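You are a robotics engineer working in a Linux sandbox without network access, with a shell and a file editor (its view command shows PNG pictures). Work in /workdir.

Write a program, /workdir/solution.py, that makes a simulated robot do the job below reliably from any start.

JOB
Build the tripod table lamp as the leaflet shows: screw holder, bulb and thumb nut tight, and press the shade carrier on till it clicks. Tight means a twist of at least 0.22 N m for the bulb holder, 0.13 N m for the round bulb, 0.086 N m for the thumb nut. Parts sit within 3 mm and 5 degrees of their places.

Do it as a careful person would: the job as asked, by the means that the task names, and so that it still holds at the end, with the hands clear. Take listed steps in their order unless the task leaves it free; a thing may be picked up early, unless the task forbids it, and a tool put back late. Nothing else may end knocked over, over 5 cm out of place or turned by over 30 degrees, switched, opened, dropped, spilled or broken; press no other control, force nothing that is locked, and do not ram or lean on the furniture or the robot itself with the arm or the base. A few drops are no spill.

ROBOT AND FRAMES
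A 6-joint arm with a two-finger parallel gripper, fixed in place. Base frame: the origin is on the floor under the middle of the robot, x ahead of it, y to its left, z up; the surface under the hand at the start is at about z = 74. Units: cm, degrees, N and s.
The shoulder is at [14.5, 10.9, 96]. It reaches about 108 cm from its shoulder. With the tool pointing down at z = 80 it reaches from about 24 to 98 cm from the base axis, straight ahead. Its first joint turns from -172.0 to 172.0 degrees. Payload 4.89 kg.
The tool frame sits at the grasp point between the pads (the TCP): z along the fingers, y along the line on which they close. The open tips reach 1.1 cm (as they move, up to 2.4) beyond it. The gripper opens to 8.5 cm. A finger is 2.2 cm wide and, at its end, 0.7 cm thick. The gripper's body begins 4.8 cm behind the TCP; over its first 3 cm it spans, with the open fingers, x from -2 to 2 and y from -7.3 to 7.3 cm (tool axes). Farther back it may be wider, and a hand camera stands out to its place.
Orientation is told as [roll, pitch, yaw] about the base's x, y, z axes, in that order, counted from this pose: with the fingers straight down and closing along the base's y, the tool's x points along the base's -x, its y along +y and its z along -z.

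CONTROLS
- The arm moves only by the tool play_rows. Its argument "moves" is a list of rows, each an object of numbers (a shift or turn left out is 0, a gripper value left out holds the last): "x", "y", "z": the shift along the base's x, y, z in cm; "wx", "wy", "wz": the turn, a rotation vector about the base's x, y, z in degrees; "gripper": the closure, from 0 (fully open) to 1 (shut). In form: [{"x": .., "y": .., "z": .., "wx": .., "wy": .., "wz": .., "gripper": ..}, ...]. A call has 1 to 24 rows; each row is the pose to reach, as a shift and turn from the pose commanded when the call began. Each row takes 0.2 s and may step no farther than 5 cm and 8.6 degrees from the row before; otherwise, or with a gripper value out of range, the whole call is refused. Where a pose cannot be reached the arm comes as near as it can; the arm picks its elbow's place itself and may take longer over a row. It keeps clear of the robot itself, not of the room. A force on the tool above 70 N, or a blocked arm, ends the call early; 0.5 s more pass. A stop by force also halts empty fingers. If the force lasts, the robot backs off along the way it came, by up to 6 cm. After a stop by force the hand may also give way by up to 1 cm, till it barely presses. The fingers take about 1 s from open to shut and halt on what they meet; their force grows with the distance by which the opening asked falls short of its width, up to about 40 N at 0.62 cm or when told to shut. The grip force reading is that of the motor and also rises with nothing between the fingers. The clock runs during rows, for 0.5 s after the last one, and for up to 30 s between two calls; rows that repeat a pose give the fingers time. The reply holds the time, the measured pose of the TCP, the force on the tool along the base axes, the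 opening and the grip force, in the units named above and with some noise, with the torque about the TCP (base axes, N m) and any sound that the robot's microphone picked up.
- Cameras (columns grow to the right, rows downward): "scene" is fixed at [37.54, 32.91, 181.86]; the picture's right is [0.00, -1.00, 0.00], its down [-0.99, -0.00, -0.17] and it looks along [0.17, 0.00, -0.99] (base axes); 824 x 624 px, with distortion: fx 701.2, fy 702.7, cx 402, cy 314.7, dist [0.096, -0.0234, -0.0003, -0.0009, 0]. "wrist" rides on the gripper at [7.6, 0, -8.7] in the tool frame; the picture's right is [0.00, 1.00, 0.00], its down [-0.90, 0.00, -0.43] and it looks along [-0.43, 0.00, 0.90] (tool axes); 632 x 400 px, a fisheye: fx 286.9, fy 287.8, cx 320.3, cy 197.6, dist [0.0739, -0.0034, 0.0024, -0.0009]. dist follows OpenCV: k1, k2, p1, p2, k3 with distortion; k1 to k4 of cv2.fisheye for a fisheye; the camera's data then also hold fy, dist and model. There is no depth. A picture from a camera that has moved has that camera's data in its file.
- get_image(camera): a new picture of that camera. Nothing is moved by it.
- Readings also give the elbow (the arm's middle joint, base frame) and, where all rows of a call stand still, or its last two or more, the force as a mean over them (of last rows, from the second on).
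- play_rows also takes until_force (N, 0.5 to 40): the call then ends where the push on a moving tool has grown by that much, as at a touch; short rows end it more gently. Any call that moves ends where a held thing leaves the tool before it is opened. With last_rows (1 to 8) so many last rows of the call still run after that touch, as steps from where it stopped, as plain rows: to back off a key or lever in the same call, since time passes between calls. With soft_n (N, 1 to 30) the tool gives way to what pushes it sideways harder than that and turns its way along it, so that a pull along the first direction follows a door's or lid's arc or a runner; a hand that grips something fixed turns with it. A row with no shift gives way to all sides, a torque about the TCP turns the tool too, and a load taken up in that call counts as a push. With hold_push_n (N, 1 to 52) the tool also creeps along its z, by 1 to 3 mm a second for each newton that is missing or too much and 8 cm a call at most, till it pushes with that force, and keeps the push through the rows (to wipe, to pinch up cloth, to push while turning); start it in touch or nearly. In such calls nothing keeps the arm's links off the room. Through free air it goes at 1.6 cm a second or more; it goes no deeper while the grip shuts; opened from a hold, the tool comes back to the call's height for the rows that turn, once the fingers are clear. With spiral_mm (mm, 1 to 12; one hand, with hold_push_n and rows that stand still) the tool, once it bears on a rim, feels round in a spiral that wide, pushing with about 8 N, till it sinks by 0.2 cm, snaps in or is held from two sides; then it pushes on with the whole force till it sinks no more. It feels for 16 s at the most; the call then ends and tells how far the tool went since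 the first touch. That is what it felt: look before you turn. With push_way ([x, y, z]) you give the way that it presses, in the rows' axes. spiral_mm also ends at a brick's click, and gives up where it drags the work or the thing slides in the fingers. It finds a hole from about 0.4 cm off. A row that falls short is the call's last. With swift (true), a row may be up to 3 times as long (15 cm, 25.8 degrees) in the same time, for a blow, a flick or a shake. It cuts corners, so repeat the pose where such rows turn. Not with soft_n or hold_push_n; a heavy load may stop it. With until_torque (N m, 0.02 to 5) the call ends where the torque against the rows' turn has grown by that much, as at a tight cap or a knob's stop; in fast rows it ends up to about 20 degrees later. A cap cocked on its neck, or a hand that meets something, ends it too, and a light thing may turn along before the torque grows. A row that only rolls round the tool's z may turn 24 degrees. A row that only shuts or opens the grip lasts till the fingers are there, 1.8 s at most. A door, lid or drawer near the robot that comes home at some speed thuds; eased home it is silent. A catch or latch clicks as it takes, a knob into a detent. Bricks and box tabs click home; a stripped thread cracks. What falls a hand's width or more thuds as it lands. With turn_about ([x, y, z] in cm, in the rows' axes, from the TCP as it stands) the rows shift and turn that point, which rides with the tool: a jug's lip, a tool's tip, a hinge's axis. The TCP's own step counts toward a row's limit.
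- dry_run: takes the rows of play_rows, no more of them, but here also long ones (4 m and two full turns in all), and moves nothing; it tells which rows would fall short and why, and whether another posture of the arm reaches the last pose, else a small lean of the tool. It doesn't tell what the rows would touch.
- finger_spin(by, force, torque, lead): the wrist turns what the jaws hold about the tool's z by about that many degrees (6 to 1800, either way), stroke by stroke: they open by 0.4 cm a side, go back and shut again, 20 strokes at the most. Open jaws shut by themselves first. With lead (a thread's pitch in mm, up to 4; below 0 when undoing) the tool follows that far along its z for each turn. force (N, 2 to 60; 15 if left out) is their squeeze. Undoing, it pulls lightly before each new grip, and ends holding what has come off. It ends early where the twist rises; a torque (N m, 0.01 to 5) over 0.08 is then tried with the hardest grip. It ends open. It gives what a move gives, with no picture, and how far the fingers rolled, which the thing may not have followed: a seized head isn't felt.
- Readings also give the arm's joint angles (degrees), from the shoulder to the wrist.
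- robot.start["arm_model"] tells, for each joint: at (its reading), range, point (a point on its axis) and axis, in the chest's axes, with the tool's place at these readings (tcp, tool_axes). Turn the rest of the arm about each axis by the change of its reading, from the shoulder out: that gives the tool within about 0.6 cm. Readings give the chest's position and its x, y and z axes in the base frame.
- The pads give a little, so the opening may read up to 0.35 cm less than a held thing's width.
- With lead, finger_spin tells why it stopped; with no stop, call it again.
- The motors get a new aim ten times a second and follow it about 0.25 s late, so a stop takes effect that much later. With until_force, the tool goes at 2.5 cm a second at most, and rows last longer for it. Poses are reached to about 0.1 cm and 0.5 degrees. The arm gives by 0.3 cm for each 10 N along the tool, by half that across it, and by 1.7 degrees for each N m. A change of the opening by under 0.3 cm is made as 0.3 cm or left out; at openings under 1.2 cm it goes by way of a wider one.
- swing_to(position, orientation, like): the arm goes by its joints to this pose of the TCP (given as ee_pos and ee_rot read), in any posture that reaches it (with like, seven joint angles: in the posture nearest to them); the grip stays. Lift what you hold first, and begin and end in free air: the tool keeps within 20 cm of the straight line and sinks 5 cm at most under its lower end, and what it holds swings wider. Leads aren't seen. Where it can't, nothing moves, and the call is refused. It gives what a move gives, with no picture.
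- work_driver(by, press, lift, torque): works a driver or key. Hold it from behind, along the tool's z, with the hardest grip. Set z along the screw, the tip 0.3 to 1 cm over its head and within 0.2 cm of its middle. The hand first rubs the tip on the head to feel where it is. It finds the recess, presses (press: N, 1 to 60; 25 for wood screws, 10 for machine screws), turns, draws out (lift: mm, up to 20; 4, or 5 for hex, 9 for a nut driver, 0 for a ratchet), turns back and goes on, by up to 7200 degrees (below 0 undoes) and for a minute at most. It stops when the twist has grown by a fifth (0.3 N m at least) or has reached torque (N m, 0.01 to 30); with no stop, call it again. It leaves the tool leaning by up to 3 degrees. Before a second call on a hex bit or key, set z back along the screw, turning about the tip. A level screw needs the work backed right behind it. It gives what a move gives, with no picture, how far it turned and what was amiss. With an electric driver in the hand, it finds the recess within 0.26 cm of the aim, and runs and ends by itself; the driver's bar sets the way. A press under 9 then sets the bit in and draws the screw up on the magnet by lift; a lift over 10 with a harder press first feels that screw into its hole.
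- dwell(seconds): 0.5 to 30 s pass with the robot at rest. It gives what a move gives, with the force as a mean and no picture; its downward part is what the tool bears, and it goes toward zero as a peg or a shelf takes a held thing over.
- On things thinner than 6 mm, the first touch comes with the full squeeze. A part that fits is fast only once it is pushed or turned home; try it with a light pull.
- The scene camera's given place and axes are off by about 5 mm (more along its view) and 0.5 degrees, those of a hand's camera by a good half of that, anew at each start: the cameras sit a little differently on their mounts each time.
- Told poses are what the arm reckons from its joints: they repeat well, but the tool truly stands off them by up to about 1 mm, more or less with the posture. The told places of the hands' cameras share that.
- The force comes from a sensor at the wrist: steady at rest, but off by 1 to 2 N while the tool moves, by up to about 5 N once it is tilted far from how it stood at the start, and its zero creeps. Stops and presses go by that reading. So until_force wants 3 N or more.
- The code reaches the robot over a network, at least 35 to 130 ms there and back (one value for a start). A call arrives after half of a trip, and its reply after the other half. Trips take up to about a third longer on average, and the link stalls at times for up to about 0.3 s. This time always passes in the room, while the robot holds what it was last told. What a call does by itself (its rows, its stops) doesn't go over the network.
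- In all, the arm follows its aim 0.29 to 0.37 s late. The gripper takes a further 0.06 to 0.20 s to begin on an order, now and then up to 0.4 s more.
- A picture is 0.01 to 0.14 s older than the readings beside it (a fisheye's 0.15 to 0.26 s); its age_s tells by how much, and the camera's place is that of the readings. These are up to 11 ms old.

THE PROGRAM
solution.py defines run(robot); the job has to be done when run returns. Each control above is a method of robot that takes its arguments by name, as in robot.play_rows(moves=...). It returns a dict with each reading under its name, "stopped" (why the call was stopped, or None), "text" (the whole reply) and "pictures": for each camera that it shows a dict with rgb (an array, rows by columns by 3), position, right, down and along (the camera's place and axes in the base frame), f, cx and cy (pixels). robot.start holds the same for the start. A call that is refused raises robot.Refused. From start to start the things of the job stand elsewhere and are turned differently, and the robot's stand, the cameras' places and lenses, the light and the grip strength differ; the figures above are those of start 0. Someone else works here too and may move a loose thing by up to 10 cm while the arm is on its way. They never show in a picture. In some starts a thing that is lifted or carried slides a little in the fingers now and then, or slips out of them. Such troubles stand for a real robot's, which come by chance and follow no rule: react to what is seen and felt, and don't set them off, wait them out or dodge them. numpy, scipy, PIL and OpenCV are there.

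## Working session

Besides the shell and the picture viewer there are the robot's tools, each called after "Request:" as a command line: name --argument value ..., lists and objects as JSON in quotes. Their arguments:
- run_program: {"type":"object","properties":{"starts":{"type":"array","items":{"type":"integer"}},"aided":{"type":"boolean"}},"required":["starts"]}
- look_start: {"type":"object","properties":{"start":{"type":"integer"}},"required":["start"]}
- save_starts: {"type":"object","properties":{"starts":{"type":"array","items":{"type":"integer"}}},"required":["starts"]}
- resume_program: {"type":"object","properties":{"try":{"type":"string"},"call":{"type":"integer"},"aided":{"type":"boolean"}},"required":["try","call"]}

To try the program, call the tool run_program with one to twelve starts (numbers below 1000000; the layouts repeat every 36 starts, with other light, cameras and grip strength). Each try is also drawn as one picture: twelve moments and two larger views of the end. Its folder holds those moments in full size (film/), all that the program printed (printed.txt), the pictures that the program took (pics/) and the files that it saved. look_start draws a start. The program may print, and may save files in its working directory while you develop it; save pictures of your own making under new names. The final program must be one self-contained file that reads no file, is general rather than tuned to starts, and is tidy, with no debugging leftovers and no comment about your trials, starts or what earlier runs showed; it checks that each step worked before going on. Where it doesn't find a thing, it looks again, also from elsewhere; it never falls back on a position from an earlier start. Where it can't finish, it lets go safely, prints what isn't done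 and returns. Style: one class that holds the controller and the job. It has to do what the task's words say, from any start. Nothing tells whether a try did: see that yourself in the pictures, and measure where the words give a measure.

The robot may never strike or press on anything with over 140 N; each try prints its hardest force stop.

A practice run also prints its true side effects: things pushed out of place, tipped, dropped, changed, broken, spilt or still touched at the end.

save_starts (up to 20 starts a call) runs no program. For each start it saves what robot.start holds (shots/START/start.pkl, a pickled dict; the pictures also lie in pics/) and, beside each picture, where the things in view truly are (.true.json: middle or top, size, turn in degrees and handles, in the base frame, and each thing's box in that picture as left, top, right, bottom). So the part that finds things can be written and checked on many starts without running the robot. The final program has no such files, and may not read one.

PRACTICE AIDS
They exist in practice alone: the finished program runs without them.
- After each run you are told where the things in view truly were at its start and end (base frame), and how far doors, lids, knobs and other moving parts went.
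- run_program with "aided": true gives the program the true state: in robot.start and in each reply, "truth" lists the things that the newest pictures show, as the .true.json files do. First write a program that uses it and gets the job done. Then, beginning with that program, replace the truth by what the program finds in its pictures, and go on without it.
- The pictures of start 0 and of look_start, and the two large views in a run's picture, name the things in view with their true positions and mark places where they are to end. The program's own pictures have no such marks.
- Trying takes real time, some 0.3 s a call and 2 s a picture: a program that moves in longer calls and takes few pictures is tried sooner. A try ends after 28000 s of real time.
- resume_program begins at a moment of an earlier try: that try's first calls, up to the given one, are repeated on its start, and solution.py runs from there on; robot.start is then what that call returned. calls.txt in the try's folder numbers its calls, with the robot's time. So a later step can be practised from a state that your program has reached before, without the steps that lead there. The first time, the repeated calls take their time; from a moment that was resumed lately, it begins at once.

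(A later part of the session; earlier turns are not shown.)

```bash
cd /workdir && cat src/a_base.py src/b_shapes.py
```

```text
import functools
import itertools

import cv2
import numpy as np
from scipy import ndimage
from scipy.spatial.distance import cdist
from scipy.spatial.transform import Rotation

X, Y, Z = np.eye(3)
TOOL_DOWN = np.diag([-1.0, 1.0, -1.0])


# ---------------------------------------------------------------- geometry

def unit(v):
    v = np.asarray(v, float)
    return v / np.maximum(np.linalg.norm(v, axis=-1, keepdims=True), 1e-12)


def turn(axis, degrees):
    """Rotation matrix about an axis."""
    return cv2.Rodrigues(unit(axis) * np.radians(degrees))[0]


def frame(rot=np.eye(3), pos=(0, 0, 0)):
    """4 x 4 pose from a rotation matrix and a position."""
    pose = np.eye(4)
    pose[:3, :3], pose[:3, 3] = rot, pos
    return pose


def inverse(pose):
    return frame(pose[:3, :3].T, -pose[:3, :3].T @ pose[:3, 3])


def apply(pose, points):
    return np.asarray(points, float) @ pose[:3, :3].T + pose[:3, 3]


def shifted(pose, by):
    return frame(pose[:3, :3], pose[:3, 3] + by)


def twist(six):
    """Pose from a shift in cm and a rotation vector in degrees."""
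    return frame(cv2.Rodrigues(np.radians(np.asarray(six[3:], float)))[0], six[:3])


def difference(start, end):
    """Shift and rotation vector, along the base axes, that lead from one pose to another."""
    rot = Rotation.from_matrix(end[:3, :3] @ start[:3, :3].T)
    return np.r_[end[:3, 3] - start[:3, 3], rot.as_rotvec(degrees=True)]


def moved(pose, six):
    return frame(twist(six)[:3, :3] @ pose[:3, :3], pose[:3, 3] + six[:3])


def heading(degrees):
    return np.array([np.cos(np.radians(degrees)), np.sin(np.radians(degrees)), 0.0])


def bearing(v):
    return np.degrees(np.arctan2(v[1], v[0]))


def angle(a, b):
    return np.degrees(np.arccos(np.clip(unit(a) @ unit(b), -1, 1)))


def wrap(degrees, period=360.0):
    return (degrees + period / 2) % period - period / 2


def spaced(a, b, step):
    """Evenly spaced points on a segment, its ends left out."""
    a, b = np.asarray(a, float), np.asarray(b, float)
    n = max(1, int(round(np.linalg.norm(b - a) / step)))
    return a + np.outer((np.arange(n) + 0.5) / n, b - a)


# ---------------------------------------------------------------- the parts
# A shape is a list of pieces (kind, surface, data). Round parts stand on their origin, z up.
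# A surface weighs the two picture channels, lightness and warmth, in which its outline shows.

WOOD, BRASS, WHITE, BLUE = (0.2, 0.8), (0.3, 0.8), (1.3, 0.4), (0.4, 0.8)
CLOTH, HOLE, STEEL = (1.0, 1.6), (1.0, 0.0), None

SOCKET_RADIUS, SOCKET_FLOOR, FOOT_TOP, ROD_TOP = 5.4, 1.0, 2.3, 16.2
LEG_HALF, LEG_OFFSET, LEG_KINK, LEG_WIDTH, LEG_THICK = 6.6, 1.98, 4.91, 0.65, 0.7
GLOBE_HEIGHT, GLOBE_RADIUS = 4.75, 1.95
SADDLE_TOP, STUD_TOP, BOSS_BOTTOM, BOSS_TOP = 9.71, 11.95, 9.14, 10.58


def lathe(surface, *outline):
    """A round piece; its outline (radius, height) runs anticlockwise."""
    return "lathe", surface, np.array(outline, float)


def tube(surface, inner, outer, low, high):
    return lathe(surface, (inner, low), (outer, low), (outer, high), (inner, high))


def wire(surface, a, b, radius):
    return "wire", surface, np.array([[*a, radius], [*b, radius]], float)


def round_hole(radius, height):
    return "mark", HOLE, np.array([heading(a) * radius + Z * height for a in range(0, 360, 20)])


def socket_hole(degrees):
    corners = [(SOCKET_RADIUS + 0.66 * i, 0.76 * j, FOOT_TOP) for i, j in ((1, 1), (-1, 1), (-1, -1), (1, -1))]
    return "mark", HOLE, np.array(corners) @ turn(Z, degrees).T


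def leg_piece():
    half = np.array([(LEG_OFFSET - LEG_WIDTH, -LEG_KINK), (LEG_OFFSET - LEG_WIDTH, -LEG_HALF),
                     (LEG_OFFSET + LEG_WIDTH, -LEG_HALF), (LEG_OFFSET + LEG_WIDTH, -LEG_KINK)])
    return "prism", WOOD, np.vstack([half, -half])


def globe_outline():
    arc = np.radians(np.arange(-25, 90, 11.5))
    return [*zip(GLOBE_RADIUS * np.cos(arc), GLOBE_HEIGHT + GLOBE_RADIUS * np.sin(arc)),
            (0, GLOBE_HEIGHT + GLOBE_RADIUS)]


SHAPES = {
    "foot": [tube(WOOD, 0, 7.49, 0, FOOT_TOP), tube(STEEL, 0, 0.68, FOOT_TOP, 14.2), tube(STEEL, 0, 0.49, 14.2, ROD_TOP),
             socket_hole(0), socket_hole(120), socket_hole(240)],
    "leg": [leg_piece()],
    "hub": [tube(WOOD, 0, 2.86, 0, 2.0), round_hole(0.51, 2.0)],
    "holder": [lathe(WHITE, (0, 0), (2.8, 0), (2.8, 0.4), (2.23, 0.4), (2.23, 3.55), (0, 3.55)), round_hole(0.74, 3.55)],
    "stand": [tube(BLUE, 0, 2.4, 0, 2.0), round_hole(0.8, 2.0)],
    "bulb": [lathe(WHITE, (0, 1.4), (1.04, 1.4), (1.2, 2.7), (1.49, 3.46), *globe_outline()), tube(STEEL, 0, 0.55, 0, 1.4)],
    "carrier": [tube(BRASS, 2.33, 2.68, 0, 1.17), tube(BRASS, 0, 1.07, 8.95, SADDLE_TOP),
                tube(BRASS, 0, 0.26, SADDLE_TOP, STUD_TOP),
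                *(wire(BRASS, (2.64 * s, 0, 1.17), (2.64 * s, 0, 7.9), 0.19) for s in (1, -1)),
                *(wire(BRASS, (2.64 * s, 0, 7.9), (s, 0, 9.27), 0.19) for s in (1, -1))],
    "shade": [tube(BRASS, 0, 1.18, BOSS_BOTTOM, BOSS_TOP), round_hole(0.31, BOSS_TOP), tube(CLOTH, 8.53, 8.83, 0, 10.03),
              *(wire(BRASS, heading(a) * 1.3 + Z * 9.5, heading(a) * 8.3 + Z * 9.5, 0.17) for a in (0, 120, 240))],
    "nut": [lathe(BRASS, (0, 0), (0.9, 0), (0.9, 0.4), (1.33, 0.4), (1.33, 1.75), (1.15, 2.0), (0.53, 2.3), (0, 2.4))],
}

# How a part can rest on the table: its pose there, and the turn after which it looks the same.
UPRIGHT = frame()
RESTS = {
    "foot": [(UPRIGHT, 0)],
    "leg": [(frame(turn(X, 90 * s), Z * 0.73), 180) for s in (1, -1)],
    "hub": [(UPRIGHT, 0)],
    "holder": [(UPRIGHT, 0)],
    "stand": [(UPRIGHT, 0)],
    "bulb": [(frame(turn(Y, 73.5), Z * 0.53), 360), (frame(pos=Z * 0.4), 0)],
    "carrier": [*((frame(turn(Y, 101) @ turn(Z, 90 + roll), Z * 2.9), 360) for roll in (14, -14)),
                (frame(turn(Y, 90), Z * 2.75), 360), (UPRIGHT, 180)],
    "shade": [(UPRIGHT, 120)],
    "nut": [(UPRIGHT, 0)],
}


def polygon_distance(corners, points):
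    """Signed distance of points in a plane from a polygon."""
    edge = np.roll(corners, -1, 0) - corners
    u, v = points[:, :1] - corners[:, 0], points[:, 1:] - corners[:, 1]
    t = np.clip((u * edge[:, 0] + v * edge[:, 1]) / (edge ** 2).sum(1), 0, 1)
    nearest = np.sqrt(((u - t * edge[:, 0]) ** 2 + (v - t * edge[:, 1]) ** 2).min(1))
    crossed = ((v >= 0) != (v >= edge[:, 1])) & ((u * edge[:, 1] < v * edge[:, 0]) == (edge[:, 1] > 0))
    return np.where(crossed.sum(1) % 2, -nearest, nearest)


def shape_distance(shape, points):
    """Signed distance of points, given in the shape's own frame."""
    nearest = np.full(len(points), np.inf)
    for kind, _, data in shape:
        if kind == "lathe":
            d = polygon_distance(data, np.c_[np.hypot(points[:, 0], points[:, 1]), points[:, 2]])
        elif kind == "prism":
            a, b = polygon_distance(data, points[:, ::2]), abs(points[:, 1]) - LEG_THICK
            d = np.hypot(np.maximum(a, 0), np.maximum(b, 0)) + np.minimum(np.maximum(a, b), 0)
        elif kind == "wire":
            p, run = points - data[0, :3], data[1, :3] - data[0, :3]
            d = np.linalg.norm(p - np.outer(np.clip(p @ run / (run @ run), 0, 1), run), axis=1) - data[0, 3]
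        else:
            continue
        nearest = np.minimum(nearest, d)
    return nearest


@functools.lru_cache(maxsize=None)
def part_box(kind):
    """Middle and half size of the box round a part."""
    cells = np.mgrid[-10:10.1:0.25, -10:10.1:0.25, -7:17.1:0.25].reshape(3, -1).T
    inside = cells[shape_distance(SHAPES[kind], cells) < 0.2]
    return (inside.max(0) + inside.min(0)) / 2, (inside.max(0) - inside.min(0)) / 2 + 0.15


@functools.lru_cache(maxsize=None)
def part_spheres(kind):
    """Spheres that cover a part, in its own frame."""
    middle, half = part_box(kind)
    step = max(0.7, np.median(half) / 5)
    axes = [m + step * np.arange(-(h // step) - 1, h // step + 1.5) for m, h in zip(middle, half)]
    cells = np.stack(np.meshgrid(*axes), -1).reshape(-1, 3)
    cells = cells[shape_distance(SHAPES[kind], cells) < 0.45 * step]
    return np.c_[cells, np.full(len(cells), 0.65 * step)]


def part(kind, pose):
    return dict(kind=kind, pose=pose)


def centre(thing):
    return apply(thing["pose"], part_box(thing["kind"])[0])


def placed_spheres(thing):
    spheres = part_spheres(thing["kind"])
    return np.c_[apply(thing["pose"], spheres[:, :3]), spheres[:, 3]]


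def part_distance(thing, points, within):
    """Distance of points from a part; beyond `within` it is only a lower bound."""
    middle, half = part_box(thing["kind"])
    local = apply(inverse(thing["pose"]), points)
    d = np.linalg.norm(np.maximum(abs(local - middle) - half, 0), axis=1)
    near = d <= within
    if near.any():
        d[near] = shape_distance(SHAPES[thing["kind"]], local[near])
    return d


def lathe_contour(outline, eye, step):
    """Points and tangents of a round piece's silhouette."""
    radius, towards = max(np.hypot(*eye[:2]), 1e-6), np.arctan2(eye[1], eye[0])
    edges = unit(np.roll(outline, -1, 0) - outline)
    normals = edges[:, ::-1] * [1, -1]
    for i, (corner, normal, before) in enumerate(zip(outline, normals, np.roll(normals, 1, 0))):
        if normal[0] > 0.05:
            r, z = spaced(corner, outline[(i + 1) % len(outline)], step).T
            cosine = (r - normal[1] * (eye[2] - z) / normal[0]) / radius
            r, z, cosine = (v[abs(cosine) < 0.97] for v in (r, z, cosine))
            for around in (towards + np.arccos(cosine), towards - np.arccos(cosine)):
                out = np.c_[np.cos(around), np.sin(around), 0 * around]
                points = out * r[:, None] + Z * z[:, None]
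                yield points, np.cross(out * normal[0] + Z * normal[1], points - eye)
        if corner[0] > 0.2 and before[0] * normal[1] > before[1] * normal[0]:
            around = np.linspace(0, 2 * np.pi, max(12, int(6.3 * corner[0] / step)), endpoint=False)
            sight = np.c_[radius * np.cos(around - towards) - corner[0], np.full(len(around), eye[2] - corner[1])]
            around = around[(sight @ normal) * (sight @ before) < 0]
            yield (np.c_[corner[0] * np.cos(around), corner[0] * np.sin(around), np.full(len(around), corner[1])],
                   np.c_[-np.sin(around), np.cos(around), 0 * around])


def piece_contour(kind, data, eye, step):
    """Points and tangents of the lines that a piece shows to an eye."""
    if kind == "lathe":
        yield from lathe_contour(data, eye, step)
    elif kind == "wire":
        run = data[1, :3] - data[0, :3]
        points = spaced(data[0, :3], data[1, :3], 1.5 * step)
        for side in (1, -1):
            yield points + side * data[0, 3] * unit(np.cross(run, points - eye)), points * 0 + run
    else:
        corners = data if kind == "mark" else np.insert(data, 1, 0, axis=1)
        for a, b in zip(corners, np.roll(corners, -1, 0)):
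            trim = unit(b - a) * min(0.15, 0.2 * np.linalg.norm(b - a))
            points = spaced(a + trim, b - trim, step)
            if kind == "mark":
                yield points, points * 0 + b - a
                continue
            for side in (1, -1):
                if (side * eye[1] > LEG_THICK) != ((eye - a) @ np.cross(Y, b - a) > 0):
                    yield points + side * LEG_THICK * Y, points * 0 + b - a


def contour(thing, eye):
    """Points, tangents and channel weights of a part's outline, in its own frame."""
    step = max(0.15, np.linalg.norm(eye - centre(thing)) / 130)
    eye = apply(inverse(thing["pose"]), eye)
    rows = np.vstack([np.c_[points, unit(tangents), np.tile(surface, (len(points), 1))]
                      for kind, surface, data in SHAPES[thing["kind"]] if surface
                      for points, tangents in piece_contour(kind, data, eye, step)])
    return rows[:, :3], rows[:, 3:6], rows[:, 6:]
```

```bash
cd /workdir && cat src/c_vision.py
```

```text
# ---------------------------------------------------------------- pictures

FIELD_OF_VIEW = np.radians(62)
AREA = np.array([(-32.0, -52.0), (118.0, 112.0)])
LOWEST, TALLEST = 7.5, 28.0
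FOUND = 0.42
CAMERA_PLACE, MOUNT_SLACK = np.array([7.6, 0, -8.7]), (0.5, 0.5, 0.5, 0.4, 0.4, 0.4)
SLICE_CELL, SLICE_HEIGHTS = 0.4, (0.7, 1.3, 2.0, 2.7, 3.4, 5.1, 9.6)


def make_view(picture, tool, gap):
    u, _, v = np.linalg.svd(np.column_stack([picture[k] for k in ("right", "down", "along")]))
    return dict(rgb=np.asarray(picture["rgb"], np.float32), told=frame(u @ v, picture["position"]), tool=tool, gap=gap,
                focal=np.array([picture["f"], picture["fy"]]), middle=np.array([picture["cx"], picture["cy"]]),
                bend=np.r_[np.array(picture["dist"])[::-1], 1.0])


def project(view, points):
    """Fisheye pixels of points in the base frame."""
    p = (points - view["pose"][:3, 3]) @ view["pose"][:3, :3]
    radius = np.maximum(np.hypot(p[..., 0], p[..., 1]), 1e-9)
    off_axis = np.arctan2(radius, p[..., 2])
    return p[..., :2] * (off_axis * np.polyval(view["bend"], off_axis ** 2) / radius)[..., None] * view["focal"] + view["middle"]


def sample(image, pixels, interpolation=cv2.INTER_LINEAR):
    """Values of an image at a 2-D array of pixels; zero outside it."""
    return cv2.remap(image, pixels.astype(np.float32), None, interpolation)


def blot(view, mask, spheres):
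    """Clears the pixels of a mask that spheres cover."""
    local = apply(inverse(view["pose"]), spheres[:, :3])
    ranges = np.linalg.norm(local, axis=1)
    ahead = (ranges > 1.3 * spheres[:, 3]) & (local[:, 2] > 0.2 * ranges)
    sizes = 1.15 * view["focal"][0] * np.arcsin(spheres[ahead, 3] / ranges[ahead])
    for pixel, size in zip(project(view, spheres[ahead, :3]), sizes):
        cv2.circle(mask, (int(pixel[0]), int(pixel[1])), int(size) + 2, 0, -1)
    return mask


def aim(view, mount, doubt=0.1):
    """Sets a view's camera pose from the mount's correction and masks the hand in it."""
    view["pose"] = view["told"] @ mount
    mask = np.zeros(view["rgb"].shape[:2], np.uint8)
    rim = view["focal"][0] * FIELD_OF_VIEW * np.polyval(view["bend"], FIELD_OF_VIEW ** 2)
    cv2.circle(mask, tuple(int(c) for c in view["middle"]), int(rim), 1, -1)
    mask[:3] = mask[-3:] = mask[:, :3] = mask[:, -3:] = 0
    hand = hand_spheres(round(view["gap"], 1))
    hand = hand[hand[:, 2] > -9]
    view["mask"] = blot(view, mask, np.c_[apply(view["tool"], hand[:, :3]), hand[:, 3] + doubt])


def table_colour(views, level):
    """The table's colour: what most of the surface within the arm's reach shows."""
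    spots = np.array([[heading(b) * r + Z * level for b in range(0, 60)] for r in range(40, 80)])
    colours = np.vstack([sample(v["rgb"], project(v, spots))[sample(v["mask"], project(v, spots)) > 0] for v in views])
    warmth = (colours[:, 0] - colours[:, 2]) / (colours.sum(1) + 30)
    return np.median(colours[warmth < np.percentile(warmth, 50)], axis=0)


def develop(view, table):
    """Adds the lightness and warmth channels, in which the table is neutral grey."""
    rgb = view["rgb"] / table.astype(np.float32)
    light, red = rgb.mean(2), rgb[..., 0] - rgb[..., 2]
    view["channels"] = np.dstack([light, red / np.sqrt(light + 0.08)])
    view["light"], view["warm"] = light, cv2.GaussianBlur(red / (light + 0.15), None, 0.7)


def outline_in(view, thing, others):
    """The part of a thing's contour that neither it, nor the hand, nor other things hide."""
    eye = view["pose"][:3, 3]
    local, tangents, weights = contour(thing, eye)
    points = apply(thing["pose"], local)
    seen = sample(view["mask"], project(view, points)[None], cv2.INTER_NEAREST)[0] > 0
    steps = np.r_[0.15, 0.3, np.arange(0.5, min(36, np.linalg.norm(centre(thing) - eye)), 0.4)]
    rays = (points[seen, None] + unit(eye - points[seen])[:, None] * steps[:, None]).reshape(-1, 3)
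    limits = np.tile(np.minimum(0.03 * steps, 0.1) - 0.05, seen.sum())
    hidden = part_distance(thing, rays, 0.05) < limits
    sight = unit(eye - centre(thing))
    for other in others:
        reach = sum(np.linalg.norm(part_box(t["kind"])[1]) for t in (thing, other))
        if other is not thing and np.linalg.norm(np.cross(centre(other) - centre(thing), sight)) < reach:
            hidden |= part_distance(other, rays, 0.15) < 0.15
    seen[seen] = ~hidden.reshape(-1, len(steps)).any(1)
    return local[seen], tangents[seen], weights[seen]


def find_edges(view, pixels, normals, weights, reach):
    """Offset and strength of the best edge across each contour point, within `reach` pixels."""
    steps = np.arange(-np.ceil(reach) - 1.5, np.ceil(reach) + 1.6, 0.5)
    lines = pixels[:, None] + normals[:, None] * steps[:, None]
    along = (normals[:, ::-1] * [1, -1])[:, None]
    profile = sum(sample(view["channels"], lines + k * along, cv2.INTER_CUBIC) for k in (-1, 0, 1)) / 3
    slope = 2 * np.linalg.norm(ndimage.gaussian_filter1d(profile, 1.4, axis=1, order=1) * weights[:, None], axis=2)
    peaks = (slope[:, 1:-1] >= slope[:, 2:]) & (slope[:, 1:-1] >= slope[:, :-2])
    merit = np.minimum(slope[:, 1:-1], 0.2) * peaks * np.exp(-(steps[1:-1] / reach) ** 2)
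    best, rows = merit.argmax(1) + 1, np.arange(len(pixels))
    a, b, c = (slope[rows, best + k] for k in (-1, 0, 1))
    offsets = steps[best] + 0.5 * np.clip(0.5 * (a - c) / np.minimum(a - 2 * b + c, -1e-9), -1, 1)
    return offsets, np.clip((b - 0.015) / 0.06, 0, 1) * (merit.max(1) > 0)


def compare(view, pose, outline, reach):
    """Contour points, how their edge offsets change as they move, the offsets and their strengths."""
    local, tangents, weights = outline
    points = apply(pose, local)
    pixels = project(view, points)
    rates = np.stack([project(view, points + 0.01 * axis) - pixels for axis in (X, Y, Z)], -1) / 0.01
    normals = unit(np.einsum("nij,nj->ni", rates, tangents @ pose[:3, :3].T))[:, ::-1] * [1, -1]
    slopes = np.einsum("ni,nij->nj", normals, rates)
    reach = max(1.8, reach * np.median(np.linalg.norm(slopes, axis=1)))
    return (points, slopes, *find_edges(view, pixels, normals, weights, reach), reach)


def motion_rates(about, points, slopes):
    """Change of the edge offsets with shifts along and turns about a frame's axes."""
    return np.c_[slopes @ about[:3, :3], np.radians(np.cross(points - about[:3, 3], slopes) @ about[:3, :3])]


def adjust(fits, reaches, others=(), camera=(0,) * 6):
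    """Moves things, and the camera on its mount, until contours lie on edges.

    A fit is (thing, views, about, slack): the thing may shift along and turn about the axes of the
    frame `about` by about `slack` (cm, degrees). Returns the correction to the mount.
    """
    slack = np.concatenate([fit[3] for fit in fits] + [camera]).astype(float)
    starts = [fit[0]["pose"] for fit in fits]
    cameras = {id(view): (view, view["pose"]) for fit in fits for view in fit[1]}
    state = np.zeros(len(slack))
    for stage, reach in enumerate(reaches):
        if stage % 3 == 0:
            outlines = [(i, view, outline_in(view, fit[0], others)) for i, fit in enumerate(fits) for view in fit[1]]
        blocks = []
        for i, view, outline in outlines:
            if len(outline[0]) >= 5:
                points, slopes, offsets, strengths, pixels = compare(view, fits[i][0]["pose"], outline, reach)
                rates = np.zeros((len(points), len(slack)))
                rates[:, 6 * i:6 * i + 6] = motion_rates(fits[i][2], points, slopes)
                rates[:, -6:] = -motion_rates(view["pose"], points, slopes)
                trust = strengths * min(1, 25 / len(points)) / 0.3 ** 2
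                blocks.append(np.c_[rates * slack, offsets, trust, np.full(len(points), max(0.45, pixels / 4))])
        if not blocks:
            break
        table = np.vstack(blocks)
        rates, (offsets, trust, scale), change = table[:, :-3], table[:, -3:].T, 0 * state
        for _ in range(6):
            weighted = rates.T * trust / (1 + ((rates @ change - offsets) / scale) ** 2)
            change = np.linalg.solve(weighted @ rates + np.eye(len(state)), weighted @ offsets - state)
        state += change
        moves = (state * slack).reshape(-1, 6)
        for (thing, _, about, _), start, move in zip(fits, starts, moves):
            thing["pose"] = about @ twist(move) @ inverse(about) @ start
        for view, pose in cameras.values():
            view["pose"] = pose @ twist(moves[-1])
    return twist((state * slack)[-6:])


def agreement(thing, view, others=()):
    """Share of a thing's visible contour that lies on edges in a view, and the number of its points."""
    outline = outline_in(view, thing, others)
    if len(outline[0]) < 8:
        return 0.0, 0
    _, slopes, offsets, strengths, _ = compare(view, thing["pose"], outline, 0.12)
    tolerance = np.maximum(1.0, 0.07 * np.linalg.norm(slopes, axis=1))
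    return float(np.mean(strengths * np.exp(-(offsets / tolerance) ** 2))), len(offsets)


def score(thing, views, others=()):
    shares, counts = np.array([agreement(thing, view, others) for view in views] + [(0, 4)]).T
    return float(shares @ counts / counts.sum())


def best_views(thing, views, most):
    """The nearest views that show a thing's middle."""
    spot = centre(thing)
    showing = [v for v in views if sample(v["mask"], project(v, spot)[None, None], cv2.INTER_NEAREST).any()]
    return sorted(showing, key=lambda v: np.linalg.norm(v["pose"][:3, 3] - spot))[:most]


def resting_slack(thing, shift=1.0, level=0.0):
    """Frame and slack for fitting a thing that rests on the table."""
    pose, kind = thing["pose"], thing["kind"]
    if kind in ("bulb", "carrier") and pose[2, 2] < 0.9:
        axes = turn(Z, bearing(pose[:3, 2]))
        return frame(axes, centre(thing)), (shift, shift, 0.1, 8 * (kind == "carrier"), 2, 10)
    return frame(pos=centre(thing)), (shift, shift, level, 0, 0, 10 * (kind in ("foot", "leg", "carrier", "shade")))


def grid(cell, height):
    xs, ys = (np.arange(low, high, cell) for low, high in AREA.T)
    return np.stack([*np.meshgrid(xs, ys, indexing="ij"), np.full((len(xs), len(ys)), height)], -1).astype(np.float32)


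def tones(view):
    """How warm, how white and how blue each pixel is, from 0 to 1."""
    around = cv2.medianBlur(np.clip(view["light"] * 110, 0, 255).astype(np.uint8), 71) / np.float32(110)
    white = np.clip((view["light"] / (around + 0.02) - 1.0) / 0.25, 0, 1) * np.clip((0.3 - abs(view["warm"])) / 0.1, 0, 1)
    return np.dstack([np.clip((view["warm"] - 0.2) / 0.3, 0, 1), white, np.clip((-view["warm"] - 0.15) / 0.25, 0, 1)])


def colour_slices(views, level):
    """For each height, how well all views agree that a cell is warm, white or blue."""
    images = [np.dstack([np.log(0.1 + 0.9 * tones(v)), np.ones_like(v["light"])]) * v["mask"][..., None] for v in views]
    slices = []
    for height in SLICE_HEIGHTS:
        cells = grid(SLICE_CELL, level + height)
        total = sum(sample(image, project(view, cells)) for view, image in zip(views, images))
        slices.append(np.exp((total[..., :3] - 1) / (total[..., 3:] + 0.43)))
    return slices


def template(kind, rest):
    """For each slice that cuts a resting part, a mask that counts its inside up and its surroundings down."""
    surface = SHAPES[kind][0][1]
    pieces = [piece for piece in SHAPES[kind] if piece[1] == surface]
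    middle = centre(part(kind, rest)) * [1, 1, 0]
    n = int((max(part_box(kind)[1]) + 2.5) / SLICE_CELL)
    cells = np.mgrid[-n:n + 1, -n:n + 1, 0:1].reshape(3, -1).T * SLICE_CELL + middle
    d = np.array([shape_distance(pieces, apply(inverse(rest), cells + Z * h)) for h in SLICE_HEIGHTS])
    inside = (d < 0.15).reshape(len(d), 2 * n + 1, -1)
    around = ((d > 0.6) & (d < 1.6)).reshape(inside.shape) & inside.any((1, 2))[:, None, None]
    masks = (inside / inside.sum() - around / around.sum()).astype(np.float32)
    return {i: mask for i, mask in enumerate(masks) if mask.any()}, middle


def proposals(kind, slices, level, count):
    """Likely resting poses of a kind of part, best first."""
    tone = {WHITE: 1, BLUE: 2}.get(SHAPES[kind][0][1], 0)
    planes = [np.ascontiguousarray(s[..., tone]) for s in slices]
    found = []
    for rest, period in RESTS[kind]:
        masks, middle = template(kind, rest)
        best, yaws = np.zeros_like(planes[0]), np.zeros_like(planes[0])
        for yaw in range(0, max(period, 1), 15 if kind == "bulb" else 9):
            fit = 0
            for i, mask in masks.items():
                spin = cv2.getRotationMatrix2D((len(mask) // 2,) * 2, yaw, 1)
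                fit = fit + cv2.filter2D(planes[i], -1, cv2.warpAffine(mask, spin, mask.shape))
            yaws[fit > best], best = yaw, np.maximum(best, fit)
        for i, j in np.argwhere((best == ndimage.maximum_filter(best, 11)) & (best > 0.05)):
            spot = frame(turn(Z, yaws[i, j]), [*(AREA[0] + SLICE_CELL * np.array([i, j])), level])
            found.append((best[i, j], spot @ shifted(rest, -middle)))
    return [part(kind, pose) for _, pose in sorted(found, key=lambda f: -f[0])[:count]]


def face_sockets(foot, views):
    """Turns the foot's frame till its sockets lie on the dark holes."""
    spots = apply(foot["pose"], [[heading(a + b) * SOCKET_RADIUS + Z * FOOT_TOP for a in range(120)] for b in (0, 120, 240)])
    light = sum(np.where(sample(v["mask"], project(v, spots)), sample(v["light"], project(v, spots)), 1) for v in views)
    foot["pose"] = foot["pose"] @ frame(turn(Z, ndimage.gaussian_filter1d(light.sum(0), 4, mode="wrap").argmin()))


def overlaps(a, b):
    """Whether two things would have to share much of their room."""
    return max((part_distance(t, placed_spheres(u)[:, :3], 0.2) < 0.2).mean() for t, u in ((a, b), (b, a))) > 0.2


def detect(kind, count, views, slices, level, known):
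    """Finds up to `count` loose parts of a kind, each checked by its outline in several views."""
    found = []
    for thing in proposals(kind, slices, level, 5 + 3 * count):
        sure = [t for merit, t in found if merit > 0.65]
        near = best_views(thing, views, 5)
        if len(sure) == count:
            break
        if len(near) < 2 or any(overlaps(thing, t) for t in known + sure):
            continue
        if kind == "foot":
            face_sockets(thing, near)
        adjust([(thing, near, *resting_slack(thing))], (0.7, 0.5, 0.35, 0.25, 0.15), known)
        found.append((score(thing, near, known), thing))
    chosen = []
    for merit, thing in sorted(found, key=lambda f: -f[0]):
        if merit > FOUND and len(chosen) < count and not any(overlaps(thing, t) for t in chosen):
            chosen.append(thing)
    return chosen


def bare_table(view):
    """Pixels that show bare table: wide, smooth, grey regions."""
    smooth = cv2.GaussianBlur(view["channels"], None, 1.5) * np.float32([1, 0.7])
    slope = np.sqrt((cv2.Sobel(smooth, -1, 1, 0) ** 2 + cv2.Sobel(smooth, -1, 0, 1) ** 2).sum(2)) / 8
    plain = (slope < 0.019) & (abs(smooth[..., 1]) < 0.1) & (smooth[..., 0] > 0.35) & (view["mask"] > 0)
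    plain = cv2.morphologyEx(plain.astype(np.uint8), cv2.MORPH_OPEN, np.ones((3, 3), np.uint8))
    _, labels, stats, _ = cv2.connectedComponentsWithStats(plain, connectivity=4)
    wide = np.flatnonzero(stats[:, cv2.CC_STAT_AREA] > 2500)
    bare = np.isin(labels, wide[wide > 0]).astype(np.uint8)
    return cv2.morphologyEx(cv2.dilate(bare, np.ones((3, 3), np.uint8)), cv2.MORPH_CLOSE, np.ones((5, 5), np.uint8))


def hull(mask):
    corners = cv2.convexHull(np.argwhere(mask)[:, ::-1].astype(np.int32))
    return cv2.fillConvexPoly(np.zeros(mask.shape, np.uint8), corners, 1) > 0


def pieces_of(mask, least):
    """A mask without its connected pieces of less than `least` cells."""
    labels, _ = ndimage.label(mask)
    return mask & (np.bincount(labels.ravel())[labels] >= least)


def obstacle_heights(views, known, level, base):
    """Heights of all that isn't a known part, and where the table is bare, in cells of 1 cm.

    A spot is free down to the lowest line of sight that passes over it to bare table. Beyond the
    table's outline and the robot's own surroundings stand walls.
    """
    ground = grid(1.0, level)
    votes = []
    for view in views:
        usable = view["mask"].copy()
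        for thing in known:
            blot(view, usable, placed_spheres(thing) + [0, 0, 0, 0.4])
        votes.append(sample(np.dstack([bare_table(view) * usable, usable]).astype(np.float32), project(view, ground)))
    bare, seen = sum(votes).transpose(2, 0, 1)
    table = pieces_of(bare > 0.45 * np.maximum(seen, 1), 1000)
    if not table.any():
        raise RuntimeError("no table in sight")
    outline, ranges = hull(table), np.linalg.norm(ground[..., :2] - base[:2], axis=-1)
    for thing in known:
        under = cdist(ground.reshape(-1, 3)[:, :2], placed_spheres(thing)[:, :2]).min(1).reshape(table.shape) < 2.2
        table |= ndimage.binary_fill_holes(under) & outline
    blocked = pieces_of(outline & ~table & ((seen > 0.5) | (ranges > 42)), 7)
    heights = np.where(blocked, TALLEST, 0.0)
    for height in np.arange(LOWEST, TALLEST, 2.0):
        for view, vote in zip(views, votes):
            eye = view["pose"][:3, 3]
            ends = eye[:2] + (ground[..., :2] - eye[:2]) * (eye[2] - level) / max(eye[2] - level - height, 1)
            through = sample(vote[..., 0] * table, (ends - AREA[0])[..., ::-1]) > 0.9
            heights[through] = np.minimum(heights[through], height)
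    heights[~hull(outline | (ranges < 38))] = np.inf
    return heights, outline & ~blocked
```

```bash
cd /workdir && cat src/d_arm.py src/e_grasps.py
```

```text
# ---------------------------------------------------------------- arm and clearance

ELBOW_LIMIT = -6.5


def arm_layout(start):
    """Link lengths and joint ranges, read from the arm's own description."""
    model = start["arm_model"]
    point = np.array(model["point"]) + start["chest position"]
    tcp = np.array(model["tcp"]) + start["chest position"]
    side = heading(model["at"][0] + 90)
    flat = point - np.outer((point - point[0]) @ side, side)
    return dict(
        base=point[0],
        upper=np.linalg.norm(flat[3] - flat[1]),
        fore=np.linalg.norm(flat[4] - flat[3]),
        link=np.linalg.norm(flat[6] - flat[5] + np.array(model["axis"][6]) * ((flat[5] - flat[6]) @ model["axis"][6])),
        hand=(tcp - point[5]) @ model["axis"][6],
        offset=(point[5] - point[0]) @ side,
        limits=np.delete(np.array(model["range"]), 2, axis=0))


def arm_chain(arm, q):
    """Tool pose at these joint angles, and the corner points of the arm."""
    out, side = heading(q[0]), heading(q[0] + 90)
    a, b, c, d = np.radians([q[1], q[1] + q[2], q[1] + q[2] - q[3], q[4]])
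    elbow = arm["base"] + arm["upper"] * (np.sin(a) * out + np.cos(a) * Z)
    first = elbow + arm["fore"] * (np.sin(b) * out + np.cos(b) * Z)
    link = np.cos(c) * out - np.sin(c) * Z
    second = first + arm["offset"] * side
    third = second + arm["link"] * link
    z = np.cos(d) * side - np.sin(d) * (np.sin(c) * out + np.cos(c) * Z)
    x = turn(z, q[5]) @ -link
    tool = frame(np.column_stack([x, np.cross(z, x), z]), third + arm["hand"] * z)
    return tool, (elbow, first, second, third)


def arm_joints(arm, tool):
    """Joint angles for a tool pose, elbow up and well within all limits, or None."""
    z = tool[:3, 2]
    third = tool[:3, 3] - arm["hand"] * z - arm["base"]
    radius = np.hypot(*third[:2])
    if radius < 1.7 * arm["offset"]:
        return None
    q1 = bearing(third) - np.degrees(np.arcsin(arm["offset"] / radius))
    out, side = heading(q1), heading(q1 + 90)
    pitch = np.arctan2(-z @ out, -z[2])
    link = np.cos(pitch) * out - np.sin(pitch) * Z
    first = third - arm["link"] * link
    reach, rise, a, b = first @ out, first[2], arm["upper"], arm["fore"]
    bend = (reach ** 2 + rise ** 2 - a * a - b * b) / (2 * a * b)
    if not np.cos(np.radians(160)) < bend < np.cos(np.radians(14)):
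        return None
    q3 = np.arccos(bend)
    q2 = np.arctan2(reach, rise) - np.arctan2(b * np.sin(q3), a + b * bend)
    q6 = np.arctan2(np.cross(-link, tool[:3, 0]) @ z, -link @ tool[:3, 0])
    q = np.r_[q1, np.degrees([q2, q3, q2 + q3 - pitch, np.arccos(np.clip(z @ side, -1, 1)), q6])]
    inside = np.all(q > arm["limits"][:, 0] + 3) and np.all(q < arm["limits"][:, 1] - 3)
    return q if inside and 15 < q[4] < 165 else None


def finger_reach(gap):
    """How far the finger tips stand beyond the TCP at this opening."""
    return 1.1 + 5.75 * (np.sqrt(1 - ((gap / 2 - 0.57) / 5.75) ** 2) - 0.765)


def beads(a, b, radius, step=None):
    """A row of spheres (x, y, z, radius) that covers a capsule."""
    n = int(np.ceil(np.linalg.norm(np.subtract(b, a)) / (step or radius))) + 1
    return np.c_[np.linspace(a, b, n), np.full(n, radius)]


@functools.lru_cache(maxsize=None)
def hand_spheres(gap):
    """Spheres that fill the hand, in the tool frame."""
    tip, half = finger_reach(gap), gap / 2
    swing = np.radians(40) - np.arcsin((half - 0.57) / 5.75)
    crank = (3.06 + 3.15 * np.cos(swing) + 0.38 * np.sin(swing), -8.35 + 3.15 * np.sin(swing) - 0.38 * np.cos(swing))
    knuckle, hinge = (half + 2.55, tip - 5.1), (half + 0.75, tip - 4.45)
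    links = [((half + 0.38, tip - 0.33), (half + 0.38, tip - 3.75), 0.38, (-0.77, 0, 0.77)),
             ((half + 0.75, tip - 3.5), knuckle, 0.55, (-0.55, 0.55)),
             (knuckle, crank, 0.6, (-0.8, 0.8)),
             (crank, (3.06, -8.35), 0.7, (0,)),
             (hinge, (1.32, -7.75), 0.6, (-1.35, 0, 1.35))]
    rows = [beads((x, s * a[0], a[1]), (x, s * b[0], b[1]), radius, 0.7)
            for a, b, radius, offsets in links for x in offsets for s in (-1, 1)]
    rows += [beads((0, -1.8, -7.0), (0, 1.8, -7.0), 2.1), beads((0, 0, -10.5), (0, 0, -20), 4.1, 2),
             beads((3, 0, -12), (6.5, 0, -10.7), 1.0), beads((8.2, 0, -10), (8.2, 0, -10), 2.3)]
    rows += [beads((x, y, -8.6), (x, y, -11.2), 1.2) for x in (-4.2, -5.5) for y in (-0.7, 0.7)]
    return np.vstack(rows)


def robot_spheres(arm, q, gap, load=None):
    """Spheres that fill the arm, the hand and its load; None where the robot would meet itself."""
    tool, (elbow, first, second, third) = arm_chain(arm, q)
    side = second - first
    if min(elbow[1], elbow[1] + side[1]) < ELBOW_LIMIT:
        return None
    hand = hand_spheres(round(gap, 1))
    hand = hand if load is None else np.vstack([hand, load])
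    hand = np.c_[apply(tool, hand[:, :3]), hand[:, 3]]
    links = np.vstack([beads(arm["base"] + side, elbow + side, 6.0), beads(elbow, first, 5.0)])
    if (cdist(hand[:, :3], links[:, :3]) - links[:, 3] - hand[:, 3:]).min() < 1:
        return None
    return np.vstack([hand, links[4:], beads(first - 0.15 * side, second, 5.0, 3),
                      beads(second - 0.2 * (third - second), third, 4.7, 3),
                      beads(third - 2 * tool[:3, 2], third + 4 * tool[:3, 2], 4.7, 3)])


def straight(start, end, step):
    """Poses along a straight line, no more than `step` cm and 7 degrees apart."""
    way = difference(start, end)
    n = int(max(np.linalg.norm(way[:3]) / step, np.linalg.norm(way[3:]) / 7)) + 1
    return [moved(start, way * (i + 1) / n) for i in range(n)]


def joint_steps(a, b):
    """Joint angles from a to b in steps that move the tool by less than a row may."""
    n = int(abs(b - a) @ [1.7, 1.5, 1.1, 0.6, 0.6, 0.4] / 4) + 1
    return np.linspace(a, b, n + 1)[1:]


def thinned(start, poses):
    """Leaves out the poses that a row of at most 4 cm and 7.5 degrees can pass over."""
    kept = [start]
    for pose, following in zip(poses, poses[1:]):
        way = difference(kept[-1], following)
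        if np.linalg.norm(way[:3]) > 4 or np.linalg.norm(way[3:]) > 7.5:
            kept.append(pose)
    return kept[1:] + poses[-1:]


def backed(tool, distance):
    return shifted(tool, -distance * tool[:3, 2])


def leaning(azimuth, tilt, roll=0):
    """Orientation of a tool that points down, leant towards an azimuth, then rolled."""
    return turn(Z, azimuth) @ turn(Y, -tilt) @ turn(Z, roll) @ TOOL_DOWN


# ---------------------------------------------------------------- grasps and seats

# Round parts: width between the pads, and how low on the part the finger tips go.
ROUND_GRIPS = {"foot": (0.98, 14.6), "hub": (5.7, 0.35), "holder": (4.46, 1.2), "bulb": (3.85, GLOBE_HEIGHT - 1.2),
               "shade": (2.36, 9.82), "nut": (2.66, 0.55)}

# For each part: what it goes onto, its height there when set down, how far it enters,
# the heights above that at which to look, and how much farther it is then screwed or pressed.
SEATS = {"leg": ("foot", SOCKET_FLOOR + LEG_HALF, 1.3, (3.0,), 0),
         "hub": ("foot", 13.0, 3.2, (5.5,), 0),
         "holder": ("hub", 2.4, 0.8, (3.5,), 0.4),
         "bulb": ("holder", 2.85, 0.7, (3.0,), 0.8),
         "carrier": ("holder", 1.3, 2.25, (9.0, 3.2), 0.9),
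         "shade": ("carrier", SADDLE_TOP - BOSS_BOTTOM, 2.24, (13.0, 4.5), 0),
         "nut": ("carrier", STUD_TOP - 0.27, 0.27, (3.0,), 0.53)}
STAND_SEAT = ("stand", 0.4, 1.6, (3.5,), 0)

# Screwed parts: the thread's pitch in mm, and the twist in N m to which they are tightened.
THREADS = {"holder": (1.5, 0.33), "bulb": (2.6, 0.2), "nut": (0.85, 0.14)}


def grasp(rot, tip, width, cost=0.0):
    """A hold on a part: the tool's pose in the part's frame, with the finger tips' middle at `tip`."""
    return dict(pose=frame(rot, tip - rot[:, 2] * finger_reach(width)), width=width, opening=width + 1.8, cost=cost)


def tool_axes(z, y):
    return np.column_stack([np.cross(y, z), y, z])


def round_grasps(kind, tilts):
    width, low = ROUND_GRIPS[kind]
    for tilt, azimuth in itertools.product(tilts, range(0, 360, 20)):
        rot = leaning(azimuth, tilt)
        inset = 1.1 - min(abs(tilt) / 40, 0.5)
        corner = Z * low - np.sign(tilt or 1) * inset * heading(azimuth)
        yield grasp(rot, corner - np.sign(tilt or 1) * 1.1 * rot[:, 0], width, abs(tilt) / 40)


def leg_grasps(leg, final):
    """Holds on a lying leg's slanted middle; the final ones lean so that it can be stood up."""
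    up = Y * np.sign(leg["pose"][2, 1])
    choices = ((50, 1.0, 0), (56, 1.5, 0.15), (60, 2.0, 0.3))
    if not final:
        choices = [(slope, 1.1 if slope < 90 else -1.1, abs(slope - 90) / 40) for slope in (89, 75, 60, 45, 105, 120)]
    for end, (slope, offset, cost) in itertools.product((1, -1), choices):
        along = end * unit([LEG_OFFSET, 0, -LEG_KINK])
        z = np.cos(np.radians(slope)) * along - np.sin(np.radians(slope)) * up
        rot = tool_axes(z, np.cross(along, up) * -1)
        rot = rot if rot[:, 0] @ along > 0 else tool_axes(z, -rot[:, 1])
        corner = along * (offset if final else -offset) - 0.5 * up
        yield grasp(rot, corner + np.sign(90 - slope) * 1.1 * rot[:, 0], 2 * LEG_WIDTH, cost)


def lying_bulb_grasps(bulb, final):
    """Holds on the globe; the final ones lean towards the cap, so that the bulb can be stood up."""
    up = bulb["pose"][2, :3]
    across = unit(np.cross(up, Z))
    pitches = (28, 18, 38) if final else range(-50, 51, 10)
    for pitch, yaw, roll, flip in itertools.product(pitches, (0, 15, -15), (0,) if final else (0, 12, -12, 22, -22), (1, -1)):
        y = turn(up, yaw) @ across
        spin = turn(np.cross(y, up), roll)
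        rot = spin @ tool_axes(turn(y, -pitch) @ -up, flip * y)
        past = 1.1 - abs(roll) / 35 - max(abs(pitch) - 30, 0) / 80
        cost = abs(pitch - 28 * final) / 50 + abs(yaw) / 40 + abs(roll) / 20 + 0.3 * final * (rot[2, 0] > 0)
        yield grasp(rot, Z * GLOBE_HEIGHT + past * rot[:, 2], ROUND_GRIPS["bulb"][0], cost)


def carrier_grasps(carrier, final):
    """Holds across both wires, or across the ring where the wires lie one above the other."""
    up = carrier["pose"][2, :3]
    holds = [(X * side, 4.5, 5.66, 0) for side in (1, -1)]
    if up[2] > 0.9:
        holds = [(X * side, 6.0, 5.66, 0) for side in (1, -1)]
    elif abs(up[0]) > 0.45:
        holds = [(unit(np.cross(up, Z)) * side, 0.9, 5.36, 0.5) for side in (1, -1)]
    slopes = (75, 65, 85, 55, 45) if final else range(45, 150, 10)
    for (y, height, width, cost), slope, flip in itertools.product(holds, slopes, (1, -1)):
        rot = tool_axes(turn(y, slope) @ -Z, flip * y)
        cost += abs(slope - (75 if final else 100)) / 60 + 0.4 * final * (rot[2, 0] > 0)
        yield grasp(rot, Z * height + rot[:, 2], width, cost)


def grasps(thing, final):
    """Holds by which a part can be fitted (final), or just carried to a better place."""
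    kind = thing["kind"]
    if kind == "leg":
        return list(leg_grasps(thing, final))
    if kind == "carrier":
        return list(carrier_grasps(thing, final))
    if kind == "bulb" and lies(thing):
        return list(lying_bulb_grasps(thing, final))
    if not final:
        return list(round_grasps(kind, (0, 12, 24, 34, -24, -36, -48)))
    return list(round_grasps(kind, {"shade": (0, 8, 16, 24), "hub": (0, 10, 20)}.get(kind, (0,))))


def lies(thing):
    return thing["pose"][2, 2] < 0.9


def seat_poses(kind, seat, taken=()):
    """Poses that a part may take on its base, in the base's frame."""
    if kind != "leg":
        return [frame(turn(Z, yaw), Z * seat[1]) for yaw in range(0, 360, 20)]
    upright = [frame(turn(Z, a), heading(a) * (SOCKET_RADIUS - LEG_OFFSET) + Z * seat[1]) for a in (0, 120, 240)]
    return [pose @ frame(turn(Y, flip)) for pose in upright for flip in (0, 180)
            if all(np.linalg.norm(pose[:3, 3] - spot) > 2 for spot in taken)]


def search_offsets(step):
    """Sideways offsets at which to feel for a hole, nearest first."""
    rings = ((step, 6, 0), (1.73 * step, 6, 30), (2 * step, 6, 0))
    return [0 * Z] + [heading(first + 360 * i / n) * radius for radius, n, first in rings for i in range(n)]
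```

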